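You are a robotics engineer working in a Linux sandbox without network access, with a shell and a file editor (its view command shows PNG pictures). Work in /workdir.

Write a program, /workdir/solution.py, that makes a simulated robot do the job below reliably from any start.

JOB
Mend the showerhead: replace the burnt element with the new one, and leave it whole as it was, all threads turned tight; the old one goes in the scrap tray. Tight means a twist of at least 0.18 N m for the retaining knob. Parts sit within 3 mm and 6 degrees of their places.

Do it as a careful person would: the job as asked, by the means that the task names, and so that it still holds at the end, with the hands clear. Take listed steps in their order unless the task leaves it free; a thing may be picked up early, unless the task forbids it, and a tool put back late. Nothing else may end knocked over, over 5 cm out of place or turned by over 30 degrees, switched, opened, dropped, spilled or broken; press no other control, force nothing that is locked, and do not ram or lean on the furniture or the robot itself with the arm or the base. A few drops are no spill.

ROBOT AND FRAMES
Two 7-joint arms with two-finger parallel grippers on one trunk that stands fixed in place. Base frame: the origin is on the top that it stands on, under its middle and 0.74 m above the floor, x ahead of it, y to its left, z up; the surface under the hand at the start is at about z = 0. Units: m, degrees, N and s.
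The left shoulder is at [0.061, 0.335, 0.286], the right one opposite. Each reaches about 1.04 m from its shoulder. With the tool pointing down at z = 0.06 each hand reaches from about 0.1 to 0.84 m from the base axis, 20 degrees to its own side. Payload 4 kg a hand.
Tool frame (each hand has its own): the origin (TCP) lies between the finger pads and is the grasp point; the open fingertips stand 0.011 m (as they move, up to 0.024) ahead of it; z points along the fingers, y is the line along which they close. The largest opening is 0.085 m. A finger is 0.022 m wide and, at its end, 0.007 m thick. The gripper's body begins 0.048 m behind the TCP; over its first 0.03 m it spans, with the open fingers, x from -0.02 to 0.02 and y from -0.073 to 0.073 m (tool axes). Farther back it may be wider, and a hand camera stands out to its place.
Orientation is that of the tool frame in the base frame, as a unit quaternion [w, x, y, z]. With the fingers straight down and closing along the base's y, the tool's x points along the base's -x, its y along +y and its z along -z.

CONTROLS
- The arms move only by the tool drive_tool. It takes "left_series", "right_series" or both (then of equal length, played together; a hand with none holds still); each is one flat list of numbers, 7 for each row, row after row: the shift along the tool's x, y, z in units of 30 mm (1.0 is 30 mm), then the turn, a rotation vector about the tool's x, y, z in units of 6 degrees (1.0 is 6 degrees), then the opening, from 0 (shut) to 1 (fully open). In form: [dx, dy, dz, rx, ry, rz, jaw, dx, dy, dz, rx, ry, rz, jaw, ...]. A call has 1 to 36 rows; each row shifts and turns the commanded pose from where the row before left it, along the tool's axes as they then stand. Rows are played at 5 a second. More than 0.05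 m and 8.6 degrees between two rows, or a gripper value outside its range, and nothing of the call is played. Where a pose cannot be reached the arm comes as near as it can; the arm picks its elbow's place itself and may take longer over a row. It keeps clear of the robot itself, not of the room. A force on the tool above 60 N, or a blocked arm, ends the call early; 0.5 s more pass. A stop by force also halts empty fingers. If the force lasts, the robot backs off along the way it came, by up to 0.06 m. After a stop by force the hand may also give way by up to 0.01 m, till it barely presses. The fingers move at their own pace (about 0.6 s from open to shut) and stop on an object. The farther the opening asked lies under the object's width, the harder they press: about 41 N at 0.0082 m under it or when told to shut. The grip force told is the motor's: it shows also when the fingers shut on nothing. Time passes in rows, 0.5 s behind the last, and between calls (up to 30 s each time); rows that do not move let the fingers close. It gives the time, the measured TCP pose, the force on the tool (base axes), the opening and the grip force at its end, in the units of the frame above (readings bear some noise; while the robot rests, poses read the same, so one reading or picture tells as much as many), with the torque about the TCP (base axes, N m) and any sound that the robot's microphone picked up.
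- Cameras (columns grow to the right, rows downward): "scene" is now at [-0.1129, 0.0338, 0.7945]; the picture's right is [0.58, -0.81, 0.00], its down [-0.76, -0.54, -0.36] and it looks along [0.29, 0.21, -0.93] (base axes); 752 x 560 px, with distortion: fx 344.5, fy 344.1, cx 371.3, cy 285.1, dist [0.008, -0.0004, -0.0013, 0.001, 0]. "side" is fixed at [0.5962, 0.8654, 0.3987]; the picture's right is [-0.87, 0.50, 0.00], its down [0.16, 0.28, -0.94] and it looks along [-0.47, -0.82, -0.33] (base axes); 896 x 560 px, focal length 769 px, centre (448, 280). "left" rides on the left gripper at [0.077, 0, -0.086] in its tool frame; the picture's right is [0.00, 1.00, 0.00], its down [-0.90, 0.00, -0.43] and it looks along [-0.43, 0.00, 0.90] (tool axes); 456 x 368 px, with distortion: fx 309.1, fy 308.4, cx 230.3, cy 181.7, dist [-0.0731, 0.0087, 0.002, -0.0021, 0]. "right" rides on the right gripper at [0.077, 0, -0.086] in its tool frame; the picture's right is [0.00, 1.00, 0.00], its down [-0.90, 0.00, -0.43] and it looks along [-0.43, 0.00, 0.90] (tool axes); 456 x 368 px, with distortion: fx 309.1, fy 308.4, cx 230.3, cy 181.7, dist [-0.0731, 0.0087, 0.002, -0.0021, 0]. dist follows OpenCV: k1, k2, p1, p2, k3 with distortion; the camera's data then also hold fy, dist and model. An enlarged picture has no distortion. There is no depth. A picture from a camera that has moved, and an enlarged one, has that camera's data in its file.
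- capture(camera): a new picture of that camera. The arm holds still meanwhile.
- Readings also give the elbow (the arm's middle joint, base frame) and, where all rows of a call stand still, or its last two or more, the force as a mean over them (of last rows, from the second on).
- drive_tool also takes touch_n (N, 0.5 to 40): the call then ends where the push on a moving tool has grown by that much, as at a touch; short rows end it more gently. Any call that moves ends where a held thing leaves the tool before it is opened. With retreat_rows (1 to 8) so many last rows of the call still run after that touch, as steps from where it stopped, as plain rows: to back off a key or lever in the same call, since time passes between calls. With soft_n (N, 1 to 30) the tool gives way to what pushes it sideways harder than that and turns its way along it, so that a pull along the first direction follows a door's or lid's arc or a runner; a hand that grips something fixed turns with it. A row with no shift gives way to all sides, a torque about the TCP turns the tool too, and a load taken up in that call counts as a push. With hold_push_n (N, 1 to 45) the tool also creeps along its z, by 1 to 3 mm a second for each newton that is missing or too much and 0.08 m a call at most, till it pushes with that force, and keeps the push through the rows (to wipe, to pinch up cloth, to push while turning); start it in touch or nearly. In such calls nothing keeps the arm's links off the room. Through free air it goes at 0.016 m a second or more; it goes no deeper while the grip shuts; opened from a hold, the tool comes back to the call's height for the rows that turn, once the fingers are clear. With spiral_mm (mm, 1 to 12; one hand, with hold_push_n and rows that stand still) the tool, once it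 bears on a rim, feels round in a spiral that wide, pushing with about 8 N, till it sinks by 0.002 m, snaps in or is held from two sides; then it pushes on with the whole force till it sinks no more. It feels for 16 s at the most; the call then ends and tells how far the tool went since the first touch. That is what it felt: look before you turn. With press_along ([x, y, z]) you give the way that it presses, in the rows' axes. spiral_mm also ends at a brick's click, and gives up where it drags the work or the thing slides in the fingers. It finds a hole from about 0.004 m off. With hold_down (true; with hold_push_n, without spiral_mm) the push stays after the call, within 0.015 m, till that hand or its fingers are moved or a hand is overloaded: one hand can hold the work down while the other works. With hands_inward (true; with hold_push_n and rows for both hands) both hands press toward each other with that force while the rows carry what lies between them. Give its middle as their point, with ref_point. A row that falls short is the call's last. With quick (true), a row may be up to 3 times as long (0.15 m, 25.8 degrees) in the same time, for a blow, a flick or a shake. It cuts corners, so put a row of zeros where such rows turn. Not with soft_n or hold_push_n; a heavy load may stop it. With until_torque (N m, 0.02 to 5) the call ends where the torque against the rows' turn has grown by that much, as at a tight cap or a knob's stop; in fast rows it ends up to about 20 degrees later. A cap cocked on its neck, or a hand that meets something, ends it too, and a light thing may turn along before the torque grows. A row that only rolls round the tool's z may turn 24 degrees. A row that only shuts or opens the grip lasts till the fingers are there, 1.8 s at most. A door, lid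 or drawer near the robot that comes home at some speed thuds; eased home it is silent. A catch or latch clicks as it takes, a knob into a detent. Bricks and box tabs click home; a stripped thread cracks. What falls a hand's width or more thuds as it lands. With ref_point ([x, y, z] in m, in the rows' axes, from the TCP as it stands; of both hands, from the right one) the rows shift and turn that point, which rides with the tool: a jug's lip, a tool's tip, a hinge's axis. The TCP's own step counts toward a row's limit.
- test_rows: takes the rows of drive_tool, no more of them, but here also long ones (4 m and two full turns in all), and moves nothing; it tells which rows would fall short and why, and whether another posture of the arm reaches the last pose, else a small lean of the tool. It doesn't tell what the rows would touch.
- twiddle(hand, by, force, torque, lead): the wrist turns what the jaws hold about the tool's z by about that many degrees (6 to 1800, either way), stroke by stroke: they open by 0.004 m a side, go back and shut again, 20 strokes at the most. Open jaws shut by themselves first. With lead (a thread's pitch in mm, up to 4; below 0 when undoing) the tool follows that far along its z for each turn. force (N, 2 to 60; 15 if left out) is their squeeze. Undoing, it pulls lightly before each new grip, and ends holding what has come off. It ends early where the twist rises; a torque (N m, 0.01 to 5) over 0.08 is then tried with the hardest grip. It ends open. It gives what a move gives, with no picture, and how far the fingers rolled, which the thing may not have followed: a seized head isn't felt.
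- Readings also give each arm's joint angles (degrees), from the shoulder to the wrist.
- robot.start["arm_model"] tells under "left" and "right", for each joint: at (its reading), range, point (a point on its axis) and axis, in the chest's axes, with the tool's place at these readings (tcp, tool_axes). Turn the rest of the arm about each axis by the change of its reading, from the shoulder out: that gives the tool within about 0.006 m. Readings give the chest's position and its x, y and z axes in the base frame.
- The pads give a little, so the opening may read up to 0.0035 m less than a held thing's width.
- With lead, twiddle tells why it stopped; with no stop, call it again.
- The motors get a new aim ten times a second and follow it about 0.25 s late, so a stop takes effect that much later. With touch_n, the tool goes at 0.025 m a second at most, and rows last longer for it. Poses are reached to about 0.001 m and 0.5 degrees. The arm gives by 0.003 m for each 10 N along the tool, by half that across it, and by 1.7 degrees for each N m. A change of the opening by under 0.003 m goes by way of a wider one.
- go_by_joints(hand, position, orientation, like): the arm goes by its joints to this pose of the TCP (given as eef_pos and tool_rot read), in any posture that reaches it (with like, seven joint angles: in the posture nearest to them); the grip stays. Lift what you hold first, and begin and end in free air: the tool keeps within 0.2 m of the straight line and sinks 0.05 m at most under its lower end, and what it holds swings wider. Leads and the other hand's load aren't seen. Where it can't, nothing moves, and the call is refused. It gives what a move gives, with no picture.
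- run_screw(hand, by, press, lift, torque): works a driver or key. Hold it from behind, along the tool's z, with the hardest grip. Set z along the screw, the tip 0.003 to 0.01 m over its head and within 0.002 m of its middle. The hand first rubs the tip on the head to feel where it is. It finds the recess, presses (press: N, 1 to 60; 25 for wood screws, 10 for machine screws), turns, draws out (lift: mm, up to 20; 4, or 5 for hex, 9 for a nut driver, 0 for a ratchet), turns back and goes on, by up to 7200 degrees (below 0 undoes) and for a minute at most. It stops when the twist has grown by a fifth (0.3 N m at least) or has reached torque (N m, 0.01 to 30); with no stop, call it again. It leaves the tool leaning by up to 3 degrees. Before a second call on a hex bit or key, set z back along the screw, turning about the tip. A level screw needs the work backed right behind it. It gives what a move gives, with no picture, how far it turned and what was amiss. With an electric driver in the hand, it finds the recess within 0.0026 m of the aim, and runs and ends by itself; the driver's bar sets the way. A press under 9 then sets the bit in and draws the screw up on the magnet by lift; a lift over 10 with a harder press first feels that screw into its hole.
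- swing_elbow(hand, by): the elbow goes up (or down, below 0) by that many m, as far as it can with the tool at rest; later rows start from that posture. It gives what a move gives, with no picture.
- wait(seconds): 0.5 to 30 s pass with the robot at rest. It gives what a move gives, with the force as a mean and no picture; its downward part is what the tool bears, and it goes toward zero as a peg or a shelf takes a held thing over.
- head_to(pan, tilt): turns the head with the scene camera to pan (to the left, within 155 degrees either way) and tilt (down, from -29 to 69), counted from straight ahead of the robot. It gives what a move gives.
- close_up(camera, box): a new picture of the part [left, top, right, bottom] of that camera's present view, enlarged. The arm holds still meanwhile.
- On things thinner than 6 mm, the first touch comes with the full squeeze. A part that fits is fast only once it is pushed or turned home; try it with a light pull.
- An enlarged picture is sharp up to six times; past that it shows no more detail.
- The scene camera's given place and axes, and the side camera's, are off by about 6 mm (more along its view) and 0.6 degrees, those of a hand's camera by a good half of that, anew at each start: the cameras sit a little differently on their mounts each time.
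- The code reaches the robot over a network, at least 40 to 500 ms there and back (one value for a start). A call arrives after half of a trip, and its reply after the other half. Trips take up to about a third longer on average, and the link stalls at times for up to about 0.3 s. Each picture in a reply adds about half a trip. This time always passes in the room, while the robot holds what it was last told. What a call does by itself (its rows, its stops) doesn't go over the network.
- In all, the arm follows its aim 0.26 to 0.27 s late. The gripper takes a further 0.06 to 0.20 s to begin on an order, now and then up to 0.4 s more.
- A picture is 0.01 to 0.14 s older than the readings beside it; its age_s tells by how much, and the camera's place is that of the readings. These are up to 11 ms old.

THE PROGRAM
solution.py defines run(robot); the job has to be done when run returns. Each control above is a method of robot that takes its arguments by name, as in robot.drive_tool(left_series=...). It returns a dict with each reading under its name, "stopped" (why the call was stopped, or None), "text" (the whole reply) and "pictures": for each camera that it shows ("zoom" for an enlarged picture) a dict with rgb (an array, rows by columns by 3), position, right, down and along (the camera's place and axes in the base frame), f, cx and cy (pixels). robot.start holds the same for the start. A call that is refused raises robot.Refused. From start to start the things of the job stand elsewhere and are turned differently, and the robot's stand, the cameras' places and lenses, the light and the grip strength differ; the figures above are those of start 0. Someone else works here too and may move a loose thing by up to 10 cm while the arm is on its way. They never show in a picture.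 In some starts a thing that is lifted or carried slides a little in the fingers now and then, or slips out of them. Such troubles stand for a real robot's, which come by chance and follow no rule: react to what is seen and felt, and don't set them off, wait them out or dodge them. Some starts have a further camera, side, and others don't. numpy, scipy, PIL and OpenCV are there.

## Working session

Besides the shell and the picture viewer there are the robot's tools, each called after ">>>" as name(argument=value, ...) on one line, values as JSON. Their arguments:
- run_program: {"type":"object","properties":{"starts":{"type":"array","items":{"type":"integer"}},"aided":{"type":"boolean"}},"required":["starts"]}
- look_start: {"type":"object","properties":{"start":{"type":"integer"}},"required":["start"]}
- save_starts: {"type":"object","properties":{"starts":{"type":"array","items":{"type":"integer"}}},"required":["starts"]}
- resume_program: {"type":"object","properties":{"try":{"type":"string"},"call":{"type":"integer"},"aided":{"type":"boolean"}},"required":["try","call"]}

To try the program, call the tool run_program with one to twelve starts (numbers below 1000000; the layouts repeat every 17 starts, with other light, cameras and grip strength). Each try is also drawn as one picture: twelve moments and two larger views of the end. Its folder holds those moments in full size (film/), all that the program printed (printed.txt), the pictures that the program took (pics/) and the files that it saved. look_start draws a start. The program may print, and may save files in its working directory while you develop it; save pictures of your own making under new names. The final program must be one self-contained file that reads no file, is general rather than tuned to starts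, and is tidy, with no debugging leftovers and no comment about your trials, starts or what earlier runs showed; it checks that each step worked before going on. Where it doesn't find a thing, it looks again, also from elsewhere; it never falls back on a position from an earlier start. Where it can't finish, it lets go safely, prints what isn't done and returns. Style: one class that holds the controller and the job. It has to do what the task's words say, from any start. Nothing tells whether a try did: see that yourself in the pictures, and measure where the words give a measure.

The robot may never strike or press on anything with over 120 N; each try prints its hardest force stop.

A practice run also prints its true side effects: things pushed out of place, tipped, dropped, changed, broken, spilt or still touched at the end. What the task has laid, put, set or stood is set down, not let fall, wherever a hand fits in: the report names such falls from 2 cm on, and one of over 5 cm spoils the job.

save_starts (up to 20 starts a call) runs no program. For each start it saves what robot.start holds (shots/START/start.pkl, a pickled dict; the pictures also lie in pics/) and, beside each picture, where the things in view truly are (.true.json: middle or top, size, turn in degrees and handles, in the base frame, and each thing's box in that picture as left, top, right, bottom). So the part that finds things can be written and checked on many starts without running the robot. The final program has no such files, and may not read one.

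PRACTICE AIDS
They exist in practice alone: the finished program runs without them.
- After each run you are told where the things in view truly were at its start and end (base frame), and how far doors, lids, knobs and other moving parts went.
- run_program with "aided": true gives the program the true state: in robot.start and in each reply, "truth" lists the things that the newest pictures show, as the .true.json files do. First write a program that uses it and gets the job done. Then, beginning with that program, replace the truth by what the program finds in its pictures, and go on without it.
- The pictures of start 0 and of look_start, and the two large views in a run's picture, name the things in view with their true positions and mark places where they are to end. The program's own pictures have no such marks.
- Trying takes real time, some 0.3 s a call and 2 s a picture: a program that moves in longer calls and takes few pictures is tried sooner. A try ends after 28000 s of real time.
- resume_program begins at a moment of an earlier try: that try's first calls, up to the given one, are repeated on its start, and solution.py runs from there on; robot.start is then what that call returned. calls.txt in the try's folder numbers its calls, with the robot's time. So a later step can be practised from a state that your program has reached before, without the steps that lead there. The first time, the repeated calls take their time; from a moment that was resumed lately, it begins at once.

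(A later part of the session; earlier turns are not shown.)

```bash
cd /workdir; wc -l src/*.py; cat src/a_head.py src/b_arm.py
```

```text
   148 src/a_head.py
   317 src/b_arm.py
   186 src/c_plan.py
   244 src/d_see.py
   227 src/e_find.py
   211 src/f_look.py
   326 src/g_handle.py
   211 src/h_job.py
  1870 total
"""Mend the showerhead: swap its burnt element for the new one and build it up again.

One hand (the worker) takes the parts off the rod, sets them on free places of the
table and puts them back. The other hand (the holder) steadies the showerhead by its
pipe while the knob is turned and while the burnt element is pulled.

A pose is [x, y, z, yaw, tilt]: the TCP, the turn about the vertical (180 puts the
hand's camera on the side away from the robot; it is never wrapped) and the lean about
the line along which the fingers close. Lengths are in m, angles in degrees.
"""
import copy
import itertools
from functools import partial
from types import SimpleNamespace

import cv2
import numpy as np
from scipy import ndimage, optimize
from scipy.spatial.distance import cdist

HANDS = ("left", "right")
OTHER = {"left": "right", "right": "left"}
SIDE = {"left": 1.0, "right": -1.0}
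UP = np.array([0.0, 0.0, 1.0])
FULL_OPENING = 0.085
MAX_ROWS = 36
TRAVEL_HEIGHT = 0.15          # fingertips and loads pass over the showerhead at this height
HOVER_HEIGHT = 0.20           # the TCP waits and looks over the rod at this height
ELBOW_CHOICES = (0.0, 0.10, -0.10, 0.20)      # how far the elbow may be put to the outer side
GRASP_TILTS = (0.0, 15.0, -15.0, 30.0, -30.0, 40.0, -40.0)
TRAY_TILTS = (0.0, 10.0, -10.0, 20.0, -20.0)
MOST_TILT = 10.0              # a part that leans more in the fingers is set down and taken anew
MOST_SLIDE = 0.015            # how far a part can slide down in the fingers and still be held
FINGER_ROOM = 0.015           # how much wider than a part the fingers open
TRIES = 5                     # for each step of the job
SHOULDER_ROOM = 0.086         # a hand that goes up or down keeps this far from the other arm's column
TIP_AHEAD = 0.0235            # from the TCP to the fingertips

# Balls (x, y, z, radius) that cover a hand, in its tool frame, and the camera post.
HAND_BALLS = np.array([
    [0, 0.023, 0.008, 0.015], [0, -0.023, 0.008, 0.015],
    [0, 0.034, -0.024, 0.022], [0, -0.034, -0.024, 0.022],
    [0, 0.040, -0.058, 0.026], [0, -0.040, -0.058, 0.026],
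    [0, 0, -0.088, 0.042], [0, 0, -0.130, 0.044], [-0.034, 0, -0.102, 0.030],
    [0.050, 0, -0.112, 0.022], [0.085, 0, -0.097, 0.027],
    [0.052, 0.024, -0.160, 0.026], [0.052, -0.024, -0.160, 0.026],
    [0, 0, -0.180, 0.046], [0, 0, -0.240, 0.046]])
POST_BALLS = np.array(
    [[0, 0, 0.025, 0.055], [0.030, 0, 0.080, 0.042], [-0.030, 0, 0.080, 0.042]]
    + [[-0.26 * (z - 0.09), 0, z, 0.032] for z in np.arange(0.13, 0.80, 0.05)])

# Poses (x, y, z, turn, tilt) from which the left hand looks at the table; the right one mirrors them.
SURVEYS = (
    ((0.40, 0.36, 0.38, 0.0, 12.0), (0.38, 0.11, 0.38, 0.0, 15.0), (0.25, 0.12, 0.38, 0.0, 12.0)),
    ((0.30, 0.62, 0.36, 70.0, 10.0), (0.33, 0.40, 0.36, -30.0, 0.0), (0.30, 0.20, 0.36, 30.0, 0.0),
     (0.22, 0.00, 0.36, -50.0, 10.0), (0.14, 0.10, 0.36, -80.0, 0.0)))

# The map of the table: its corner, cell size and cells, and the heights that it tells apart.
MAP_CORNER = np.array([-0.10, -0.60])
MAP_CELL = 0.005
MAP_SHAPE = (170, 260)
MAP_LEVELS = np.array([0.012, 0.025, 0.04, 0.055, 0.07, 0.09, 0.11, 0.135, 0.16, 0.19, 0.225, 0.27])
OPEN_LEVELS = np.array([0.0, 0.012, 0.025, 0.04, 0.055])
CLUTTER_HEIGHT = 0.07
TRAY_HEIGHT = 0.024
TRAY_FLOOR = 0.004
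LEAFLET_FROM = 0.36
LEAFLET_SLOPE = 1.4
LEAFLET_HEIGHT = 0.27

# The showerhead's pipe and thread.
PIPE_HEIGHT = 0.022
PIPE_END = 0.127
PIPE_GRIP = (0.085, 0.030)    # the holder's TCP: distance from the rod, height
PIPE_APPROACH = 0.13
PIPE_WIDTH = 0.024
PIPE_OPENING = 0.051
HOLDER_WAY = 0.28             # this far from the rod, the holder is low over the table
MOST_SHIFT = 0.036            # how far the showerhead may be slid from where it was found, to make room
ROD_TOP = 0.128
THREAD_START = 0.1235         # the height of the knob's foot where the thread takes
SEAT_TOLERANCE = 0.003
KNOB_TOLERANCE = 0.0055       # the knob's ribs blur its height in a picture
PITCH = 0.00125
MOST_TURNS = 11.0
ROLL_STEP = 12.0
THREAD_TURN = 32.0            # the thread takes within this turn
THREAD_SEARCHES = ((0.0016, 5), (0.003, 8))      # radius and number of the places tried round the rod's middle
SEATING_TORQUE = 0.22
LAST_TURN = 12.0              # the knob is tightened by three such turns
TIGHT_TORQUE = 0.22

# The parts. radius, height: outline; seat: height of the foot on the showerhead;
# grip: TCP above the foot; width: between the pads.
PARTS = {
    "knob": SimpleNamespace(radius=0.016, height=0.018, seat=0.116, grip=0.027, width=0.032),
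    "rose": SimpleNamespace(radius=0.055, height=0.050, seat=0.066, grip=0.063, width=0.032),
    "strainer": SimpleNamespace(radius=0.043, height=0.016, seat=0.082, grip=0.029, width=0.022),
    "chamber": SimpleNamespace(radius=0.024, height=0.052, seat=0.030, grip=0.058, width=0.048),
    "burnt element": SimpleNamespace(radius=0.016, height=0.044, seat=0.030, grip=0.054, width=0.032),
    "new element": SimpleNamespace(radius=0.016, height=0.044, seat=0.030, grip=0.054, width=0.032),
}

# Colours, counted from that of the table: the logs of red and of blue over green, their tolerance,
# and the least and the most of the log of green.
COLOURS = {
    "table": (0.0, 0.0, 0.09, -0.65, 1.0), "nearly table": (0.0, 0.0, 0.16, -0.9, 1.0),
    "blue": (-0.24, 0.28, 0.22, -1.2, 1.0),
    "pale": (0.22, -0.12, 0.14, -0.45, 2.0), "grey": (0.17, -0.06, 0.11, -0.8, 0.6),
    "dark": (0.3, -0.12, 0.25, -3.0, -0.2),
    "red": (1.02, -0.2, 0.26, -2.0, 1.0), "yellow": (0.43, -1.25, 0.28, -2.0, 1.0)}
GOOD_FIT = 0.5                # for a thing at its expected place
SURE_FIT = 0.66               # for a thing found anywhere
CAMERA_DOUBT = [-0.012, -0.006, 0.0, 0.006, 0.012]      # how far off in height things may seem before calibration
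HELD_LEANS = (0.0, -3.0, 3.0, -7.0, 7.0, -12.0, 12.0, -18.0, 18.0)      # the knob is too low to show a lean
TILT_DOUBT = 0.05             # a held part counts as tipped only if that fits this much better

# What the things look like. sections: (z, radius, z, radius) of the solid pieces, from the foot up;
# rings: (z, radius) of the edges; face: (z, inner and outer radius) of a top face of the given colour.
SHAPES = {
    "knob": SimpleNamespace(
        sections=[(0.0, 0.0158, 0.015, 0.0158)], rings=[(0.0, 0.0158), (0.015, 0.0158), (0.018, 0.0119)],
        face=(0.018, 0.002, 0.011), colour="blue"),
    "rose": SimpleNamespace(
        sections=[(0.0, 0.055, 0.033, 0.0537), (0.038, 0.016, 0.050, 0.016)],
        rings=[(0.0, 0.055), (0.033, 0.0537), (0.050, 0.016), (0.050, 0.0048)],
        face=(0.038, 0.027, 0.043), colour="pale", dots=(0.038, np.array([0.023, 0.031, 0.039, 0.046]))),
    "strainer": SimpleNamespace(
        sections=[(0.0, 0.043, 0.004, 0.043), (0.004, 0.011, 0.016, 0.011)],
        rings=[(0.004, 0.043), (0.016, 0.011), (0.016, 0.0052)], face=(0.004, 0.016, 0.040), colour="grey"),
    "chamber": SimpleNamespace(
        sections=[(0.0, 0.024, 0.052, 0.024)], rings=[(0.0, 0.024), (0.052, 0.024), (0.052, 0.0058)],
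        face=(0.052, 0.010, 0.020), colour="blue"),
    "burnt element": SimpleNamespace(
        sections=[(0.0, 0.016, 0.044, 0.016)], rings=[(0.0, 0.016), (0.044, 0.016), (0.044, 0.005)],
        face=(0.044, 0.008, 0.013), colour="dark"),
    "new element": SimpleNamespace(
        sections=[(0.0, 0.016, 0.005, 0.016), (0.005, 0.015, 0.030, 0.015), (0.030, 0.016, 0.044, 0.016)],
        rings=[(0.0, 0.016), (0.030, 0.016), (0.044, 0.016), (0.044, 0.005)],
        face=(0.044, 0.008, 0.013), colour="pale"),
    "body": SimpleNamespace(
        sections=[(0.0, 0.055, 0.030, 0.055), (0.030, 0.004, 0.1265, 0.004)],
        rings=[(0.066, 0.055), (0.066, 0.050), (0.128, 0.003)], face=(0.066, 0.0515, 0.0535), colour="pale"),
    "pipe": SimpleNamespace(
        sections=[(0.055, 0.012, 0.099, 0.012), (0.099, 0.015, 0.115, 0.015)],
        rings=[(0.099, 0.015), (0.115, 0.015)]),
}


class Mender:
    """The controller of both arms and the job that they do."""

    def __init__(self, robot):
        self.robot = robot
        self.state = dict(robot.start)
        self.arms = {hand: self.read_arm_model(hand) for hand in HANDS}
        self.aim, self.sent = {}, {}
        for hand in HANDS:
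            self.adopt_reading(hand, near_yaw=0.0)
        self.jaw = {hand: 1.0 for hand in HANDS}
        self.held = {hand: None for hand in HANDS}
        self.lenses = {hand: self.read_lens(hand) for hand in HANDS}
        self.mount = {}               # correction of each calibrated hand camera
        self.table_colour = {}
        self.ground = np.zeros(MAP_SHAPE)
        self.open_at = np.zeros((len(OPEN_LEVELS), *MAP_SHAPE), bool)
        self.covered, self.in_tray = np.zeros((2, *MAP_SHAPE), bool)
        self.loose = {}               # where the parts stand that are off the showerhead
        self.lost = None              # the hand, name and last place of a part that has left the fingers
        self.stack = ["burnt element", "chamber", "strainer", "rose", "knob"]
        self.parked_yaw = {}
        self.rod = self.pipe = self.tray = None
        self.found_at = None          # where the rod was before the hands came near it
        self.worker = self.rod_yaw = None
        self.hold = None              # the plan by which the pipe is being held

    # ------------------------------------------------------------------ geometry

    @staticmethod
    def turn(vector):
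        """The rotation matrix of a rotation vector (radians)."""
        return cv2.Rodrigues(np.asarray(vector, float))[0]

    @staticmethod
    def turn_vector(matrix):
        return cv2.Rodrigues(np.ascontiguousarray(matrix))[0].ravel()

    @staticmethod
    def heading(angle):
        return np.array([np.cos(np.radians(angle)), np.sin(np.radians(angle))])

    @staticmethod
    def bearing(vector):
        return np.degrees(np.arctan2(vector[1], vector[0]))

    @staticmethod
    def wrap(angle):
        return (angle + 180.0) % 360.0 - 180.0

    def tool_axes(self, pose):
        yaw, tilt = np.radians(pose[3:])
        return self.turn([0, 0, yaw]) @ np.diag([-1.0, 1.0, -1.0]) @ self.turn([0, tilt, 0])

    @staticmethod
    def raised(pose, height):
        return np.array([pose[0], pose[1], height, pose[3], pose[4]])

    @staticmethod
    def line(start, end, step=0.045, turn=8.0):
        """The poses of the rows that lead from start to end."""
        change = np.asarray(end, float) - start
        count = max(np.linalg.norm(change[:3]) / step, np.hypot(*change[3:]) / turn)
        count = int(np.ceil(count - 1e-6))
        return [start + change * (k + 1) / count for k in range(count)]

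    # ----------------------------------------------------------------- arm model

    def read_arm_model(self, hand):
        model = self.robot.start["arm_model"][hand]
        chest = np.array(self.robot.start["chest position"])
        axes = np.array(model["axis"])
        points = np.array(model["point"]) + chest
        return SimpleNamespace(
            at=np.radians(model["at"]), range=np.radians(model["range"]), points=points,
            axes=axes / np.linalg.norm(axes, axis=1, keepdims=True), base=points[0, :2],
            tcp=np.array(model["tcp"]) + chest, tool=np.array(model["tool_axes"]).T)

    def joints(self, hand):
        return np.radians(self.state[hand + "_joint angles"])

    def chain(self, hand, joints):
        """Points and axes of the joints, the TCP and the tool's axes."""
        arm = self.arms[hand]
        rotation, shift = np.eye(3), np.zeros(3)
        points, axes = np.empty((7, 3)), np.empty((7, 3))
        for k in range(7):
            points[k] = rotation @ arm.points[k] + shift
            axes[k] = rotation @ arm.axes[k]
            step = self.turn(axes[k] * (joints[k] - arm.at[k]))
            rotation, shift = step @ rotation, step @ (shift - points[k]) + points[k]
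        return points, axes, rotation @ arm.tcp + shift, rotation @ arm.tool

    @staticmethod
    def outward(hand, points):
        """The level direction from the line of shoulder and wrist to the outer side of an arm."""
        side = SIDE[hand] * np.cross(UP, points[5] - points[1])
        return side / np.linalg.norm(side)

    def elbow_offset(self, hand, joints):
        points = self.chain(hand, joints)[0]
        return self.outward(hand, points) @ (points[3] - points[1])

    def solve(self, hand, joints, pose, elbow_out=None):
        """The joints at a pose, reached with the least motion, as the arm does it; else None.

        With elbow_out, the elbow is put that far to the outer side of the arm.
        """
        wanted = self.tool_axes(pose)
        for _ in range(5 if elbow_out is None else 25):
            points, axes, tcp, tool = self.chain(hand, joints)
            error = np.r_[pose[:3] - tcp, self.turn_vector(wanted @ tool.T)]
            jacobian = np.vstack([np.cross(axes, tcp - points).T, axes.T])
            if elbow_out is not None:
                outward = self.outward(hand, points)
                error = np.r_[error, elbow_out - outward @ (points[3] - points[1])]
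                lever = np.cross(axes, points[3] - points) @ outward * (np.arange(7) < 3)
                jacobian = np.vstack([jacobian, lever])
            if np.abs(error).max() < 1e-3:
                low, high = self.arms[hand].range.T
                margin = np.radians([4, 4, 4, 2, 4, 4, 6])
                bent = joints[3] > np.radians(18)
                return joints if bent and np.all((joints > low + margin) & (joints < high - margin)) else None
            damped = jacobian @ jacobian.T + 1e-5 * np.eye(len(error))
            joints = joints + np.clip(jacobian.T @ np.linalg.solve(damped, error), -0.3, 0.3)
        return None

    def trace(self, hand, joints, poses):
        """The joints at each of the poses, or None if one of them is out of reach."""
        postures = []
        for pose in poses:
            joints = self.solve(hand, joints, pose)
            if joints is None:
                return None
            postures.append(joints)
        return postures

    def rest_pose(self, hand):
        return np.array([0.34, 0.56 * SIDE[hand], 0.30, 180.0 + 40.0 * SIDE[hand], 0.0])

    def facing_out(self, hand, place):
        """The yaw at which the wrist is in the middle of its range."""
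        return 180.0 + self.bearing(np.asarray(place[:2]) - self.arms[hand].base)

    def posture(self, hand, pose, elbow_out=0.0):
        """The joints at a pose with the elbow up, or that far to the outer side; else None."""
        yaw = self.facing_out(hand, pose)
        joints = np.radians([SIDE[hand] * (180.0 - yaw), 25.0, 0.0, 95.0, 0.0, 60.0, SIDE[hand] * (yaw - pose[3])])
        for out in np.linspace(0.0, elbow_out, 1 + int(np.ceil(abs(elbow_out) / 0.05))):
            joints = None if joints is None else self.solve(hand, joints, pose, out)
        return joints

    def balls(self, hand, joints):
        """Balls that cover an arm: its column (4), upper arm (7), forearm (6), hand and load (1)."""
        points, _, tcp, tool = self.chain(hand, joints)
        column = [[*points[0, :2], z, 0.05] for z in (0.04, 0.10, 0.16, 0.22)]
        upper = np.c_[np.linspace(points[1], points[3], 7), [0.068, 0.062, 0.055, 0.048, 0.048, 0.055, 0.062]]
        fore = np.c_[np.linspace(points[3], points[5], 7)[1:], [0.05, 0.045, 0.042, 0.042, 0.048, 0.055]]
        tool_balls = np.c_[tcp + HAND_BALLS[:, :3] @ tool.T, HAND_BALLS[:, 3]]
        load = [*(tcp + 0.02 * tool[:, 2]), PARTS[self.held[hand].name].radius if self.held[hand] else 0.0]
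        return np.vstack([column, upper, fore, tool_balls, load])

    @staticmethod
    def gap(first, second):
        return (cdist(first[:, :3], second[:, :3]) - first[:, 3:] - second[:, 3]).min()

    def robot_gap(self, balls, other):
        """How far an arm keeps from its own column, the camera post and the other arm."""
        return min(self.gap(balls[16:], balls[:8]), self.gap(balls[4:], POST_BALLS), self.gap(balls[4:], other))

    # ------------------------------------------------------------ map of the table

    @staticmethod
    def map_points():
        cells = np.stack(np.indices(MAP_SHAPE), axis=-1)
        return MAP_CORNER + MAP_CELL * cells

    @staticmethod
    def map_cells(points):
        cells = np.rint((np.asarray(points)[..., :2] - MAP_CORNER) / MAP_CELL).astype(int)
        cells = np.clip(cells, 0, np.array(MAP_SHAPE) - 1)
        return cells[..., 0], cells[..., 1]

    @staticmethod
    def depth(cells):
        """For each of these cells, the distance from their edge."""
        return ndimage.distance_transform_edt(cells) * MAP_CELL

    def showerhead_distance(self, length=PIPE_END):
        """For each cell, the distance from the rod and from a line of this length along the pipe."""
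        offset = self.map_points() - self.rod
        along = np.clip(offset @ self.heading(self.pipe), 0.0, length)
        from_pipe = np.linalg.norm(offset - along[..., None] * self.heading(self.pipe), axis=-1)
        return np.linalg.norm(offset, axis=-1), from_pipe

    def heights(self, without=()):
        """How high things stand on the table, apart from those named."""
        heights = self.ground.copy()
        if "clutter" in without:
            heights[(heights <= CLUTTER_HEIGHT) & ~self.in_tray] = 0.0
        if self.rod is not None and "showerhead" not in without:
            from_rod, from_pipe = self.showerhead_distance()
            for inside, height in ((from_pipe < 0.016, 0.04), (from_rod < 0.057, 0.11), (from_rod < 0.018, 0.135)):
                heights[inside] = np.maximum(heights[inside], height)
        for name, place in self.loose.items():
            if name not in without:
                inside = np.linalg.norm(self.map_points() - place[:2], axis=-1) < PARTS[name].radius + 0.002
                heights[inside] = np.maximum(heights[inside], PARTS[name].height)
        return heights

    def room(self, without=()):
        """For each level and cell, the distance to the nearest thing that reaches up to that level."""
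        heights = self.heights(without)
        below = np.r_[0.0, MAP_LEVELS[:-1]]
        fields = [cv2.distanceTransform((heights <= level).astype(np.uint8), cv2.DIST_L2, 5) for level in below]
        return np.minimum(np.array(fields), 1000.0) * MAP_CELL

    def room_gap(self, room, balls):
        rows, columns = self.map_cells(balls)
        above = np.maximum(balls[:, 2] - MAP_LEVELS[:, None], 0.0)
        return (np.hypot(room[:, rows, columns], above) - balls[:, 3]).min()

    # -------------------------------------------------------------------- motion

    def call(self, control, **arguments):
        reply = getattr(self.robot, control)(**arguments)
        self.state.update(reply)
        return reply

    def measured(self, hand):
        """The TCP and the tool's axes as they read."""
        w, *vector = self.state[hand + "_tool_rot"]
        length = np.linalg.norm(vector)
        axes = self.turn(np.array(vector) * 2.0 * np.arctan2(length, w) / max(length, 1e-9))
        return np.array(self.state[hand + "_eef_pos"]), axes

    def adopt_reading(self, hand, near_yaw):
        tcp, axes = self.measured(hand)
        yaw = near_yaw + self.wrap(self.bearing(axes[:, 1]) - 90.0 - near_yaw)
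        tilt = np.degrees(np.arctan2(axes[2, 0], -axes[2, 2]))
        self.aim[hand] = np.r_[tcp, yaw, tilt]
        self.sent[hand] = (tcp, axes)

    def series(self, hand, poses, jaws):
        """The rows for drive_tool that lead through the poses."""
        tcp, axes = self.sent[hand]
        rows = []
        for pose, jaw in zip(poses, jaws):
            next_axes = self.tool_axes(pose)
            turn = np.degrees(self.turn_vector(axes.T @ next_axes))
            rows += [*(axes.T @ (pose[:3] - tcp) / 0.03), *(turn / 6.0), jaw]
            tcp, axes = pose[:3], next_axes
        return [round(float(value), 6) for value in rows]

    def drive(self, hand, poses, jaws=None, **options):
        """Play the poses. Tell whether a touch or torque that was asked for ended them early."""
        jaws = [self.jaw[hand]] * len(poses) if jaws is None else jaws
        for first in range(0, len(poses), MAX_ROWS):
            some, some_jaws = poses[first:first + MAX_ROWS], jaws[first:first + MAX_ROWS]
            start = self.aim[hand]
            reply = self.call("drive_tool", **{hand + "_series": self.series(hand, some, some_jaws)}, **options)
            self.jaw[hand] = some_jaws[-1]
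            short = "out of reach" in reply["text"]
            if not reply["stopped"] and not short:
                self.aim[hand] = np.array(some[-1])
                self.sent[hand] = (self.aim[hand][:3].copy(), self.tool_axes(some[-1]))
                continue
            asked = not short and "asked" in reply["stopped"]
            if asked and "touch_n" in options and self.adopt_touch(hand, start, some[-1]):
                return True
            joints_turn = [self.wrap(pose[3] - self.bearing(self.measured(hand)[1][:, 1]) + 90.0) for pose in some]
            self.adopt_reading(hand, near_yaw=some[int(np.argmin(np.abs(joints_turn)))][3])
            if not asked:
                raise RuntimeError(f"the {hand} arm was stopped: {reply['stopped'] or 'out of reach'}")
            return True
        return False

    def adopt_touch(self, hand, start, end):
        """After a touch, the commanded pose lies on the line of the rows, as far as the tool got."""
        length = np.linalg.norm(end[:3] - start[:3])
        if length < 1e-4:
            return False
        share = (self.measured(hand)[0] - start[:3]) @ (end[:3] - start[:3]) / length ** 2
        self.aim[hand] = start + (end - start) * share
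        self.sent[hand] = (self.aim[hand][:3].copy(), self.tool_axes(self.aim[hand]))
        return True

    def move(self, hand, pose, step=0.045, still=0, **options):
        return self.drive(hand, self.line(self.aim[hand], pose, step) + [np.array(pose)] * still, **options)

    def move_to_height(self, hand, height, step=0.045, still=0, **options):
        return self.move(hand, self.raised(self.aim[hand], height), step, still, **options)

    def set_jaw(self, hand, opening):
        self.drive(hand, [self.aim[hand]] * 2, [min(opening / FULL_OPENING, 1.0)] * 2)
        return self.state[hand + "_width"]

    def mean_force(self, hand):
        return np.array(self.state.get(hand + "_mean force") or self.state[hand + "_force"])

    def go_by_joints(self, hand, pose, joints):
        yaw, tilt = np.radians(pose[3:]) / 2.0 + [0.0, np.pi / 2.0]
        orientation = [np.cos(yaw) * np.cos(tilt), -np.sin(yaw) * np.sin(tilt),
                       np.cos(yaw) * np.sin(tilt), np.sin(yaw) * np.cos(tilt)]
        try:
            reply = self.call("go_by_joints", hand=hand, position=pose[:3].tolist(),
                              orientation=[float(value) for value in orientation], like=np.degrees(joints).tolist())
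        except self.robot.Refused:
            return False
        self.adopt_reading(hand, near_yaw=pose[3])
        if reply["stopped"] or np.linalg.norm(self.aim[hand][:3] - pose[:3]) > 0.01:
            raise RuntimeError(f"the {hand} arm was stopped on its way: {reply['stopped']}")
        self.aim[hand] = np.array(pose)
        self.sent[hand] = (pose[:3].copy(), self.tool_axes(pose))
        return True
```

```bash
cd /workdir; cat src/h_job.py
```

```text
    # ------------------------------------------------------------------- the job

    def choose_worker(self):
        """The worker is the hand that leaves the other the most room and best reaches the parts and the tray."""
        merits = {}
        for hand in HANDS:
            if self.over_rod(hand) is not None:
                errands = [self.reach_tray(hand)] + [self.reach_for(hand, name, [0.0]) for name in self.loose]
                merits[hand] = max(self.hold_merit(hand), -10.0) - sum(0.1 * found[0] if found else 0.6 for found in errands)
        if not merits:
            raise RuntimeError("neither hand can get at the showerhead")
        self.worker, self.rod_yaw = max(merits, key=merits.get), None

    def unscrew_knob(self):
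        hand = self.worker
        if "knob" in self.stack:
            foot = self.grasp_knob(self.hold_pipe())
            low, high = self.hold.stroke
            while True:
                foot, _ = self.turn_knob(foot, high)
                if foot[2] > PARTS["knob"].seat + 0.005 and self.lift_knob():
                    break
                if foot[2] > ROD_TOP + 0.002:
                    raise RuntimeError("the knob does not come off")
                self.regrip_knob(foot, low)
            self.stack.remove("knob")
            self.release_pipe()
        if self.held[hand]:
            self.park(hand, taker=hand)

    def take_off(self, name):
        hand = self.worker
        if name in self.stack:
            self.view_showerhead()
            self.grasp(hand, name, self.seat(name))
            self.lift(hand, ROD_TOP + 0.008)
            self.stack.remove(name)
        if self.held[hand]:
            self.park(hand, taker=hand)

    def pull_element(self):
        hand, name = self.worker, "burnt element"
        if name in self.stack:
            self.hold_pipe()
            self.grasp(hand, name, self.seat(name))
            self.move_to_height(hand, self.aim[hand][2] + 0.012, step=0.002)
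            self.lift(hand, ROD_TOP + 0.008)
            self.stack.remove(name)
            self.release_pipe()

    def scrap_element(self):
        name = "burnt element"
        self.pull_element()
        for _ in range(4):
            for hand in (self.worker, OTHER[self.worker]):
                found = self.reach_tray(hand)
                if found:
                    break
            else:
                raise RuntimeError("neither hand can get at the scrap tray")
            self.fetch(hand, name)
            pose = found[1]
            self.travel(hand, self.raised(pose, self.hover_height(hand)), pose)
            tray = self.find_scrap_tray(self.capture(hand))
            if tray is None or self.depth(tray)[self.map_cells(pose)] < 0.03:
                self.tray = self.search_for(hand, "scrap tray", self.find_scrap_tray)
                self.in_tray |= self.tray
                self.update_ground()
                continue
            if self.set_down(hand, np.r_[pose[:2], TRAY_FLOOR], *pose[3:]):
                self.move_to_height(hand, HOVER_HEIGHT, step=0.03, still=1)
                if not self.shows_scrap(self.capture(hand)):
                    raise RuntimeError("the burnt element is not to be seen in the scrap tray")
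                return
        raise RuntimeError("the burnt element could not be set down in the scrap tray")

    def put_on(self, name):
        hand = self.worker
        if name not in self.stack:
            self.fetch(hand, name)
            for _ in range(3):
                self.view_showerhead()
                self.fit_held(hand)
                pose = self.carrying_pose(hand, self.seat(name), self.rod_yaw)
                height = self.lower(hand, pose, ROD_TOP + 0.018 - PARTS[name].seat)
                if name == "new element" and height < 0.008:
                    self.move(hand, self.raised(pose, pose[2] - 0.008), step=0.002, touch_n=20.0)
                    height = self.measured(hand)[0][2] - pose[2]
                if height < SEAT_TOLERANCE:
                    break
                self.lift(hand, ROD_TOP + 0.018)
            else:
                raise RuntimeError(f"the {name} did not go onto the rod")
            self.let_go(hand)
            self.stack.append(name)
        self.check_seat(name)

    def check_seat(self, name):
        """See that the part sits in its place. One that hangs too high on the rod is taken off again."""
        hand, foot = self.worker, self.find_on_rod(name)
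        if foot is None:
            self.stack.remove(name)
            self.lost = (hand, name, self.seat(name))
            raise RuntimeError(f"the {name} is not to be seen on the rod")
        if foot[2] - PARTS[name].seat > (KNOB_TOLERANCE if name == "knob" else SEAT_TOLERANCE):
            if name != "knob":
                self.grasp(hand, name, foot)
                self.lift(hand, ROD_TOP + 0.018)
                self.stack.remove(name)
            raise RuntimeError(f"the {name} does not sit in its place")

    def screw_knob(self):
        hand = self.worker
        if "knob" not in self.stack:
            self.fetch(hand, "knob")
        view = self.hold_pipe()
        if "knob" in self.stack:
            foot = self.grasp_knob(view)
        else:
            self.start_thread()
            self.stack.append("knob")
            foot = np.r_[self.rod, THREAD_START]
        low, high = self.hold.stroke
        turned, tight = 0.0, False
        while not tight:
            if turned > MOST_TURNS * 360.0:
                raise RuntimeError("the knob does not become tight")
            foot[2] = max(foot[2], PARTS["knob"].seat)
            self.regrip_knob(foot, high)
            foot, stopped = self.turn_knob(foot, low, until_torque=SEATING_TORQUE)
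            tight = stopped and self.tighten_knob(foot)
            turned += max(high - self.aim[hand][3], 3.0 * LAST_TURN)
        self.let_go(hand)
        self.release_pipe()
        self.check_seat("knob")

    def rise(self, hand):
        """Take a hand up to where it hovers. If the other arm is in its way, it steps aside."""
        height = max(self.aim[hand][2], self.hover_height(hand))
        if not self.attempt(partial(self.move_to_height, hand, height, step=0.01)) and "out of reach" in self.state["text"]:
            away = self.heading(self.bearing(self.aim[hand][:2] - self.arms[OTHER[hand]].base))
            self.move(hand, self.aim[hand] + np.r_[0.03 * away, 0.0, 0.0, 0.0], step=0.01)
            self.move_to_height(hand, height, step=0.01)

    def recover(self):
        """Get the hands into free air. What is on the rod stays there."""
        for hand in HANDS:
            held = self.held[hand]
            if held and (held.name in self.stack or not self.holds(hand, held.name)):
                foot = self.let_go(hand)
                if held.name not in self.stack:
                    self.lost = (hand, held.name, foot)
        if self.hold:
            hand = OTHER[self.hold.holder]
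            if not self.held[hand]:
                self.set_jaw(hand, PARTS["knob"].width + FINGER_ROOM)
            self.move_to_height(hand, max(self.aim[hand][2], ROD_TOP + 0.012 + PARTS["knob"].grip), step=0.008)
            self.release_pipe()
        for hand in HANDS:
            self.rise(hand)

    def withdraw(self):
        """Set down what is still held, and take both hands away."""
        for hand in HANDS:
            if self.held[hand]:
                self.park(hand, taker=hand)
        for hand in HANDS:
            self.go_to_rest(hand)

    def steps(self):
        covers = ("rose", "strainer", "chamber")
        return [("find the showerhead, the new element and the scrap tray", self.survey),
                ("unscrew the knob", self.unscrew_knob),
                *((f"take off the {name}", partial(self.take_off, name)) for name in covers),
                ("move the burnt element to the scrap tray", self.scrap_element),
                *((f"put on the {name}", partial(self.put_on, name)) for name in ("new element", *covers[::-1])),
                ("screw the knob tight", self.screw_knob)]

    def attempt(self, action):
        """Do something; if it goes wrong, say why and tell False."""
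        try:
            action()
            return True
        except (RuntimeError, self.robot.Refused) as trouble:
            print(f"Trouble: {trouble}.")
            return False

    def get_ready(self):
        if self.worker is None and self.tray is not None:
            self.choose_worker()
        if self.lost:
            self.find_lost()

    def do_step(self, action):
        for _ in range(TRIES):
            if self.attempt(self.get_ready) and self.attempt(action):
                return True
            self.attempt(self.recover)
        return False

    def mend(self):
        steps = self.steps()
        while steps and self.do_step(steps[0][1]):
            steps.pop(0)
        self.attempt(self.withdraw)
        print("Not done: " + "; ".join(words for words, _ in steps) + "." if steps else "The showerhead is mended.")


def run(robot):
    Mender(robot).mend()
```

```bash
cd /workdir; cat src/g_handle.py
```

```text
    # ---------------------------------------------------------- handling the parts

    def grip_height(self, name, tilt):
        """The TCP's height over a part's foot; a leaning hand reaches deeper."""
        return PARTS[name].grip - 0.00023 * abs(tilt)

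    def open_for(self, name):
        return (PARTS[name].width + FINGER_ROOM) / FULL_OPENING

    def holds(self, hand, name):
        return abs(self.state[hand + "_width"] - PARTS[name].width) < 0.0045

    def grasp(self, hand, name, foot):
        """Come down on a part, as the hand is now turned, and shut the fingers on it."""
        yaw, tilt = self.aim[hand][3:]
        pose = np.r_[foot + self.grip_height(name, tilt) * UP, yaw, tilt]
        self.jaw[hand] = self.open_for(name)
        above = self.raised(pose, max(pose[2] + 0.028, ROD_TOP + TIP_AHEAD + 0.004 if name in self.stack else 0.0))
        self.drive(hand, [self.aim[hand]] + self.line(self.aim[hand], above, step=0.03))
        if self.move(hand, pose, step=0.005, touch_n=6.0) and self.aim[hand][2] > pose[2] + 0.002:
            raise RuntimeError(f"the fingers met something on the way down to the {name}")
        self.set_jaw(hand, 0.0)
        if not self.holds(hand, name):
            self.set_jaw(hand, PARTS[name].width + FINGER_ROOM)
            raise RuntimeError(f"the fingers missed the {name}")
        tcp, tool = self.measured(hand)
        self.held[hand] = SimpleNamespace(name=name, foot=tool.T @ (foot - tcp) * [1.0, 0.0, 1.0],
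                                          axis=self.tool_axes(pose).T @ UP)

    def let_go(self, hand):
        """Open the fingers, and tell where the part's foot stands."""
        foot = self.held_pose(hand)[0]
        name, self.held[hand] = self.held[hand].name, None
        self.set_jaw(hand, PARTS[name].width + FINGER_ROOM)
        return foot

    def upright_tilt(self, hand):
        """The hand's tilt at which what it holds stands upright."""
        axis = self.held[hand].axis
        return np.degrees(np.arctan2(axis[0], -axis[2]))

    def carrying_pose(self, hand, foot, yaw, lean=0.0):
        """The pose in which the held part has its foot at this place."""
        pose = np.array([0.0, 0.0, 0.0, yaw, self.upright_tilt(hand) + lean])
        pose[:3] = foot - self.tool_axes(pose) @ self.held[hand].foot
        return pose

    def lower(self, hand, pose, slowly_from):
        """Lower the held part to the pose, slowly from this far above. Tell how much higher it came to rest."""
        self.move(hand, self.raised(pose, pose[2] + slowly_from), step=0.025)
        self.move(hand, self.raised(pose, pose[2] - 0.006), step=0.004, touch_n=4.0)
        return self.measured(hand)[0][2] - pose[2]

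    def set_down(self, hand, place, yaw, lean=0.0):
        """Stand the held part on a place. If it comes to rest too high, as on some other thing, keep it and tell False."""
        name = self.held[hand].name
        leeway = 0.005 if self.fit_held(hand) else MOST_SLIDE
        foot = place + PARTS[name].radius * np.sin(np.radians(abs(lean))) * UP
        if self.lower(hand, self.carrying_pose(hand, foot, yaw, lean), 0.025) > leeway:
            return False
        self.loose[name] = np.r_[self.let_go(hand)[:2], place[2]]
        return True

    def lift(self, hand, foot_height):
        rise = foot_height - self.held_pose(hand)[0][2]
        self.move_to_height(hand, self.aim[hand][2] + max(rise, 0.0), step=0.008)

    def reach_for(self, hand, name, tilts):
        """The cost and the pose for grasping a loose part; else None."""
        foot = self.loose[name]
        like = self.parked_yaw.get((hand, name))
        choices = [choice for tilt in tilts
                   for choice in self.pose_choices(hand, foot, foot[2] + self.grip_height(name, tilt), like, [tilt])]
        return (self.best_pose(hand, choices, self.room([name]))
                or self.best_pose(hand, [(cost + 2.0, pose) for cost, pose in choices], self.room([name, "clutter"])))

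    def pick_up(self, hand, name, pose):
        """Look at a loose part and take it. Tell False if it turned out to be elsewhere."""
        self.go_to_rest(OTHER[hand])
        self.travel(hand, self.raised(pose, HOVER_HEIGHT), pose)
        foot, part = self.loose[name], PARTS[name]
        for _ in range(2):
            view = self.close_up(hand, foot + part.height * UP, part.radius + 0.03)
            found = self.confirm(view, name, foot, 0.016, [-0.001, 0.001] if hand in self.mount else None)
            if not found:
                self.loose[name] = self.search_for(hand, name, partial(self.find_loose, name=name)).foot
                return False
            if hand in self.mount:
                break
            self.calibrate(hand, name, np.r_[found.foot[:2], foot[2]])
        foot = np.r_[found.foot[:2], np.clip(found.foot[2], 0.0, TRAY_FLOOR)]
        self.grasp(hand, name, foot)
        del self.loose[name]
        self.lift(hand, foot[2] + 0.03)
        return True

    def fetch(self, hand, name):
        """Take a loose part with the hand upright. One that can't be had so is first put on a free place."""
        for _ in range(5):
            if self.held[OTHER[hand]]:
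                self.park(OTHER[hand], taker=hand)
            if self.held[hand] and (self.held[hand].name != name or abs(self.upright_tilt(hand)) > MOST_TILT):
                self.park(hand, taker=hand)
            if self.held[hand]:
                return
            upright = self.reach_for(hand, name, [0.0])
            options = [(upright[0] - 1.5, hand, upright[1])] if upright else []
            if not upright or upright[0] > 1.5:
                for helper, extra in ((hand, 0.0), (OTHER[hand], 1.0)):
                    found = self.reach_for(helper, name, GRASP_TILTS)
                    options += [(found[0] + extra, helper, found[1])] if found else []
            if not options:
                raise RuntimeError(f"neither hand can get at the {name}")
            _, helper, pose = min(options, key=lambda option: option[0])
            self.pick_up(helper, name, pose)
        raise RuntimeError(f"the {name} could not be picked up")

    def free_place(self, hand, taker):
        """The pose for setting the held part on the bare table, clear of the holder's way and where taker gets at it."""
        name, points, room = self.held[hand].name, self.map_points(), self.room()
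        part, tilt = PARTS[name], self.upright_tilt(hand)
        spare = self.depth(self.open_at[0] & (self.heights() == 0.0)) - part.radius
        from_rod, from_way = self.showerhead_distance(HOLDER_WAY)
        cost = 3.0 * from_rod + 50.0 * (np.maximum(0.028 - spare, 0.0) + np.maximum(0.075 + part.radius - from_way, 0.0))
        cost += 10.0 * spare
        cost[(spare < 0.01) | (from_way < 0.035 + part.radius) | (points[..., 0] < 0.02 + part.radius)] = np.inf
        if "new element" in self.loose:
            cost[np.linalg.norm(points - self.loose["new element"][:2], axis=-1) < 0.06 + part.radius] = np.inf
        best = (np.inf, None)
        while cost.min() < best[0]:
            cell = np.unravel_index(cost.argmin(), MAP_SHAPE)
            place, place_cost = points[cell], cost[cell]
            cost[np.linalg.norm(points - place, axis=-1) < 0.025] = np.inf
            found = self.best_pose(hand, self.pose_choices(hand, place, self.grip_height(name, tilt), None, [tilt]), room)
            taken = found and (found if (taker, tilt) == (hand, 0.0) else self.best_pose(
                taker, self.pose_choices(taker, place, part.grip), room))
            if taken and place_cost + taken[0] + found[0] - abs(tilt) / 15.0 < best[0]:
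                best = (place_cost + taken[0] + found[0] - abs(tilt) / 15.0, found[1])
        if best[1] is None:
            raise RuntimeError(f"there is no free place for the {name}")
        return best[1]

    def park(self, hand, taker):
        """Set the held part down on a free place."""
        name = self.held[hand].name
        for _ in range(4):
            pose = self.free_place(hand, taker)
            place = np.r_[pose[:2], 0.0]
            self.go_to_rest(OTHER[hand])
            self.travel(hand, self.raised(pose, self.hover_height(hand)), pose)
            if not self.is_bare(hand, place, PARTS[name].radius + 0.005):
                continue
            if self.set_down(hand, place, pose[3]):
                self.parked_yaw[hand, name] = pose[3]
                return
            self.open_at[0] &= np.linalg.norm(self.map_points() - place[:2], axis=-1) > PARTS[name].radius
        raise RuntimeError(f"the {name} could not be set down")

    def reach_tray(self, hand):
        """The cost and the pose for standing the burnt element in the scrap tray; else None."""
        depth = self.depth(self.tray)
        height = TRAY_FLOOR + PARTS["burnt element"].grip
        cells = [cell for cell in map(tuple, np.argwhere(depth > min(0.04, depth.max() - 0.008))) if not np.any(np.mod(cell, 2))]
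        choices = [(cost + 30.0 * (depth.max() - depth[cell]), pose) for cell in cells[::len(cells) // 12 + 1]
                   for cost, pose in self.pose_choices(hand, self.map_points()[cell], height, None, TRAY_TILTS)[::2]]
        return self.best_pose(hand, choices, self.room(["burnt element"]))

    # ----------------------------------------------------------- holding the pipe

    def shift_showerhead(self):
        """Slide the showerhead by its top part to the place nearby where the hands have the most room."""
        hand, name = self.worker, self.stack[-1]
        from_rod, from_pipe = self.showerhead_distance()
        outline, room = self.map_points()[(from_rod < 0.055) | (from_pipe < 0.015)], self.room(["showerhead"])[0]
        goals = [self.found_at + MOST_SHIFT * self.heading(angle) for angle in range(0, 360, 30)]
        merits = [self.room_merit(goal, {}) if room[self.map_cells(outline + goal - self.rod)].min() > 0.005 else -np.inf
                  for goal in goals]
        if max(merits) > -np.inf:
            self.view_showerhead()
            self.grasp(hand, name, self.seat(name))
            self.move(hand, self.aim[hand] + np.r_[goals[np.argmax(merits)] - self.rod, 0.0, 0.0, 0.0], step=0.004, touch_n=15.0)
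            self.rod = self.let_go(hand)[:2]

    def make_room(self):
        """Clear the loose parts from the holder's way; if they are not what hinders, shift the showerhead."""
        hand, from_way = self.worker, self.showerhead_distance(HOLDER_WAY)[1]
        if self.room_merit(self.rod, self.loose) > -np.inf:
            return
        if self.held[hand]:
            self.park(hand, taker=hand)
        if self.room_merit(self.rod, {}) == -np.inf:
            return self.shift_showerhead()
        for name in sorted(self.loose, key=lambda name: from_way[self.map_cells(self.loose[name])] - PARTS[name].radius):
            if name != "burnt element" and self.room_merit(self.rod, self.loose) == -np.inf:
                self.fetch(hand, name)
                self.park(hand, taker=hand)

    def hold_pipe(self):
        """Take the pipe with the other hand while the worker waits over the rod."""
        hand, holder = self.worker, OTHER[self.worker]
        self.view_pipe()
        plan = self.plan_hold(hand, self.joints(hand), self.aim[hand])
        if plan is None:
            self.make_room()
            self.worker = None
            raise RuntimeError("the hands have no room to work at the showerhead together")
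        self.move(hand, np.r_[self.rod, HOVER_HEIGHT, plan.wait_yaw, 0.0])
        self.jaw[holder] = PIPE_OPENING / FULL_OPENING
        planned, grip = self.rod, self.pipe_pose(plan.lean)
        plan.retreat = self.pipe_pose(plan.lean, PIPE_APPROACH)
        if not self.travel_by_joints(holder, plan.retreat, grip, [plan.elbow_out]):
            raise RuntimeError(f"the {holder} hand has no free way to the pipe")
        self.hold = plan
        if not self.measure_rod() or np.linalg.norm(self.rod - planned) > 0.004:
            raise RuntimeError("the showerhead has been moved")
        self.move(holder, self.pipe_pose(plan.lean, 0.04))
        if self.move(holder, grip, step=0.006, touch_n=6.0):
            raise RuntimeError("the fingers met something on the way to the pipe")
        if abs(self.set_jaw(holder, 0.0) - PIPE_WIDTH) > 0.004:
            raise RuntimeError("the fingers missed the pipe")
        view = self.measure_rod()
        if not view:
            raise RuntimeError("the showerhead could not be measured")
        return view

    def release_pipe(self):
        """Raise the worker to where it waits, and take the holder away."""
        hand, holder = OTHER[self.hold.holder], self.hold.holder
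        waiting = np.r_[self.aim[hand][:3], self.hold.wait_yaw, self.aim[hand][4]]
        self.move(hand, waiting)
        self.move_to_height(hand, max(waiting[2], self.hover_height(hand)), step=0.03)
        self.set_jaw(holder, PIPE_OPENING)
        self.move(holder, self.hold.retreat, step=0.03)
        self.hold = None
        self.go_to_rest(holder)

    # ------------------------------------------------------------------ the knob

    def grasp_knob(self, view):
        """Take the knob where the picture shows it on its thread. Give its place."""
        foot = self.foot_on_rod(view, "knob")
        if foot is None:
            raise RuntimeError("the knob is not on the rod")
        foot[2] = np.clip(foot[2], PARTS["knob"].seat, THREAD_START)
        self.grasp(self.worker, "knob", foot)
        self.held[self.worker].foot = PARTS["knob"].grip * UP
        return foot

    def turn_knob(self, foot, yaw, step=ROLL_STEP, **options):
        """Turn the held knob along its thread. Give its new place, and whether the torque ended the turn."""
        hand = self.worker
        start = self.aim[hand][3]
        yaws = np.linspace(start, yaw, 1 + int(np.ceil(abs(yaw - start) / step - 1e-6)))
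        follow = self.carrying_pose(hand, foot + PITCH * (yaw - start) / 360.0 * UP, yaw)
        stopped = self.drive(hand, [*(self.carrying_pose(hand, foot, turned) for turned in yaws), follow], **options)
        return foot + PITCH * (self.aim[hand][3] - start) / 360.0 * UP, stopped

    def regrip_knob(self, foot, yaw):
        """Open the fingers, roll the hand to this yaw and take the knob again, in its middle."""
        hand, grip = self.worker, PARTS["knob"].grip
        start = np.r_[foot + grip * UP, self.aim[hand][3], 0.0]
        roll = [self.aim[hand], *self.line(self.aim[hand], start), start,
                *self.line(start, np.r_[start[:3], yaw, 0.0], turn=ROLL_STEP)]
        self.held[hand] = None
        self.drive(hand, roll + roll[-1:] * 2, [self.open_for("knob")] * len(roll) + [0.0] * 2)
        if not self.holds(hand, "knob"):
            raise RuntimeError("the fingers missed the knob")
        self.held[hand] = SimpleNamespace(name="knob", foot=grip * UP, axis=-UP)

    def knob_is_on_thread(self):
        """Try the held knob with a light pull."""
        hand = self.worker
        rest = self.aim[hand]
        for rise in (0.002, 0.004):
            self.drive(hand, [self.raised(rest, rest[2] + rise)] * 3)
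            pull = -self.mean_force(hand)[2]
            if pull > 3.0:
                break
        self.drive(hand, [rest])
        return pull > 3.0

    def lift_knob(self):
        """Lift the held knob off the rod if its thread lets it go. Tell whether it is off."""
        hand = self.worker
        rest = self.aim[hand]
        if self.knob_is_on_thread() or self.move_to_height(hand, rest[2] + 0.016, step=0.003, touch_n=5.0):
            self.move(hand, rest, step=0.004)
            return False
        return True

    def tighten_knob(self, foot):
        """Turn the seated knob on, slowly, as far as the pads take it along. Tell whether its twist is that of a tight one."""
        hand, (low, high) = self.worker, self.hold.stroke
        if self.aim[hand][3] < low + 3.0 * LAST_TURN:
            self.regrip_knob(foot, min(low + 5.0 * LAST_TURN, high))
        twists = []
        for _ in range(3):
            self.drive(hand, self.line(self.aim[hand], self.aim[hand] - [0.0, 0.0, 0.0, LAST_TURN, 0.0], turn=4.0))
            twists.append(self.state[hand + "_ft_torque"][2])
        return np.median(twists) >= TIGHT_TORQUE

    def try_thread(self, place, yaw):
        """Set the held knob on the rod at this place and turn it under a light push. Tell whether the thread took."""
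        hand, foot = self.worker, np.r_[place, THREAD_START]
        rest = self.lower(hand, self.carrying_pose(hand, foot, yaw), 0.014)
        pressed = max(min(rest - 0.0015, -0.001), rest - 0.005)
        self.turn_knob(foot + pressed * UP, yaw - THREAD_TURN, step=8.0)
        self.move_to_height(hand, self.measured(hand)[0][2])
        if self.knob_is_on_thread():
            return True
        self.lift(hand, THREAD_START + 0.014)
        return False

    def start_thread(self):
        """Get the held knob onto its thread, trying round the rod's middle if need be."""
        hand = self.worker
        yaw = max(self.hold.wait_yaw, self.hold.stroke[0] + THREAD_TURN)
        for radius, count in THREAD_SEARCHES:
            self.move(hand, np.r_[self.rod, HOVER_HEIGHT, yaw, 0.0], step=0.008, still=1)
            self.measure_rod()
            self.fit_held(hand)
            places = [self.rod] + [self.rod + radius * self.heading(yaw + 360.0 * k / count) for k in range(count)]
            if any(self.try_thread(place, yaw) for place in places):
                return
        raise RuntimeError("the knob did not take on the thread")
```

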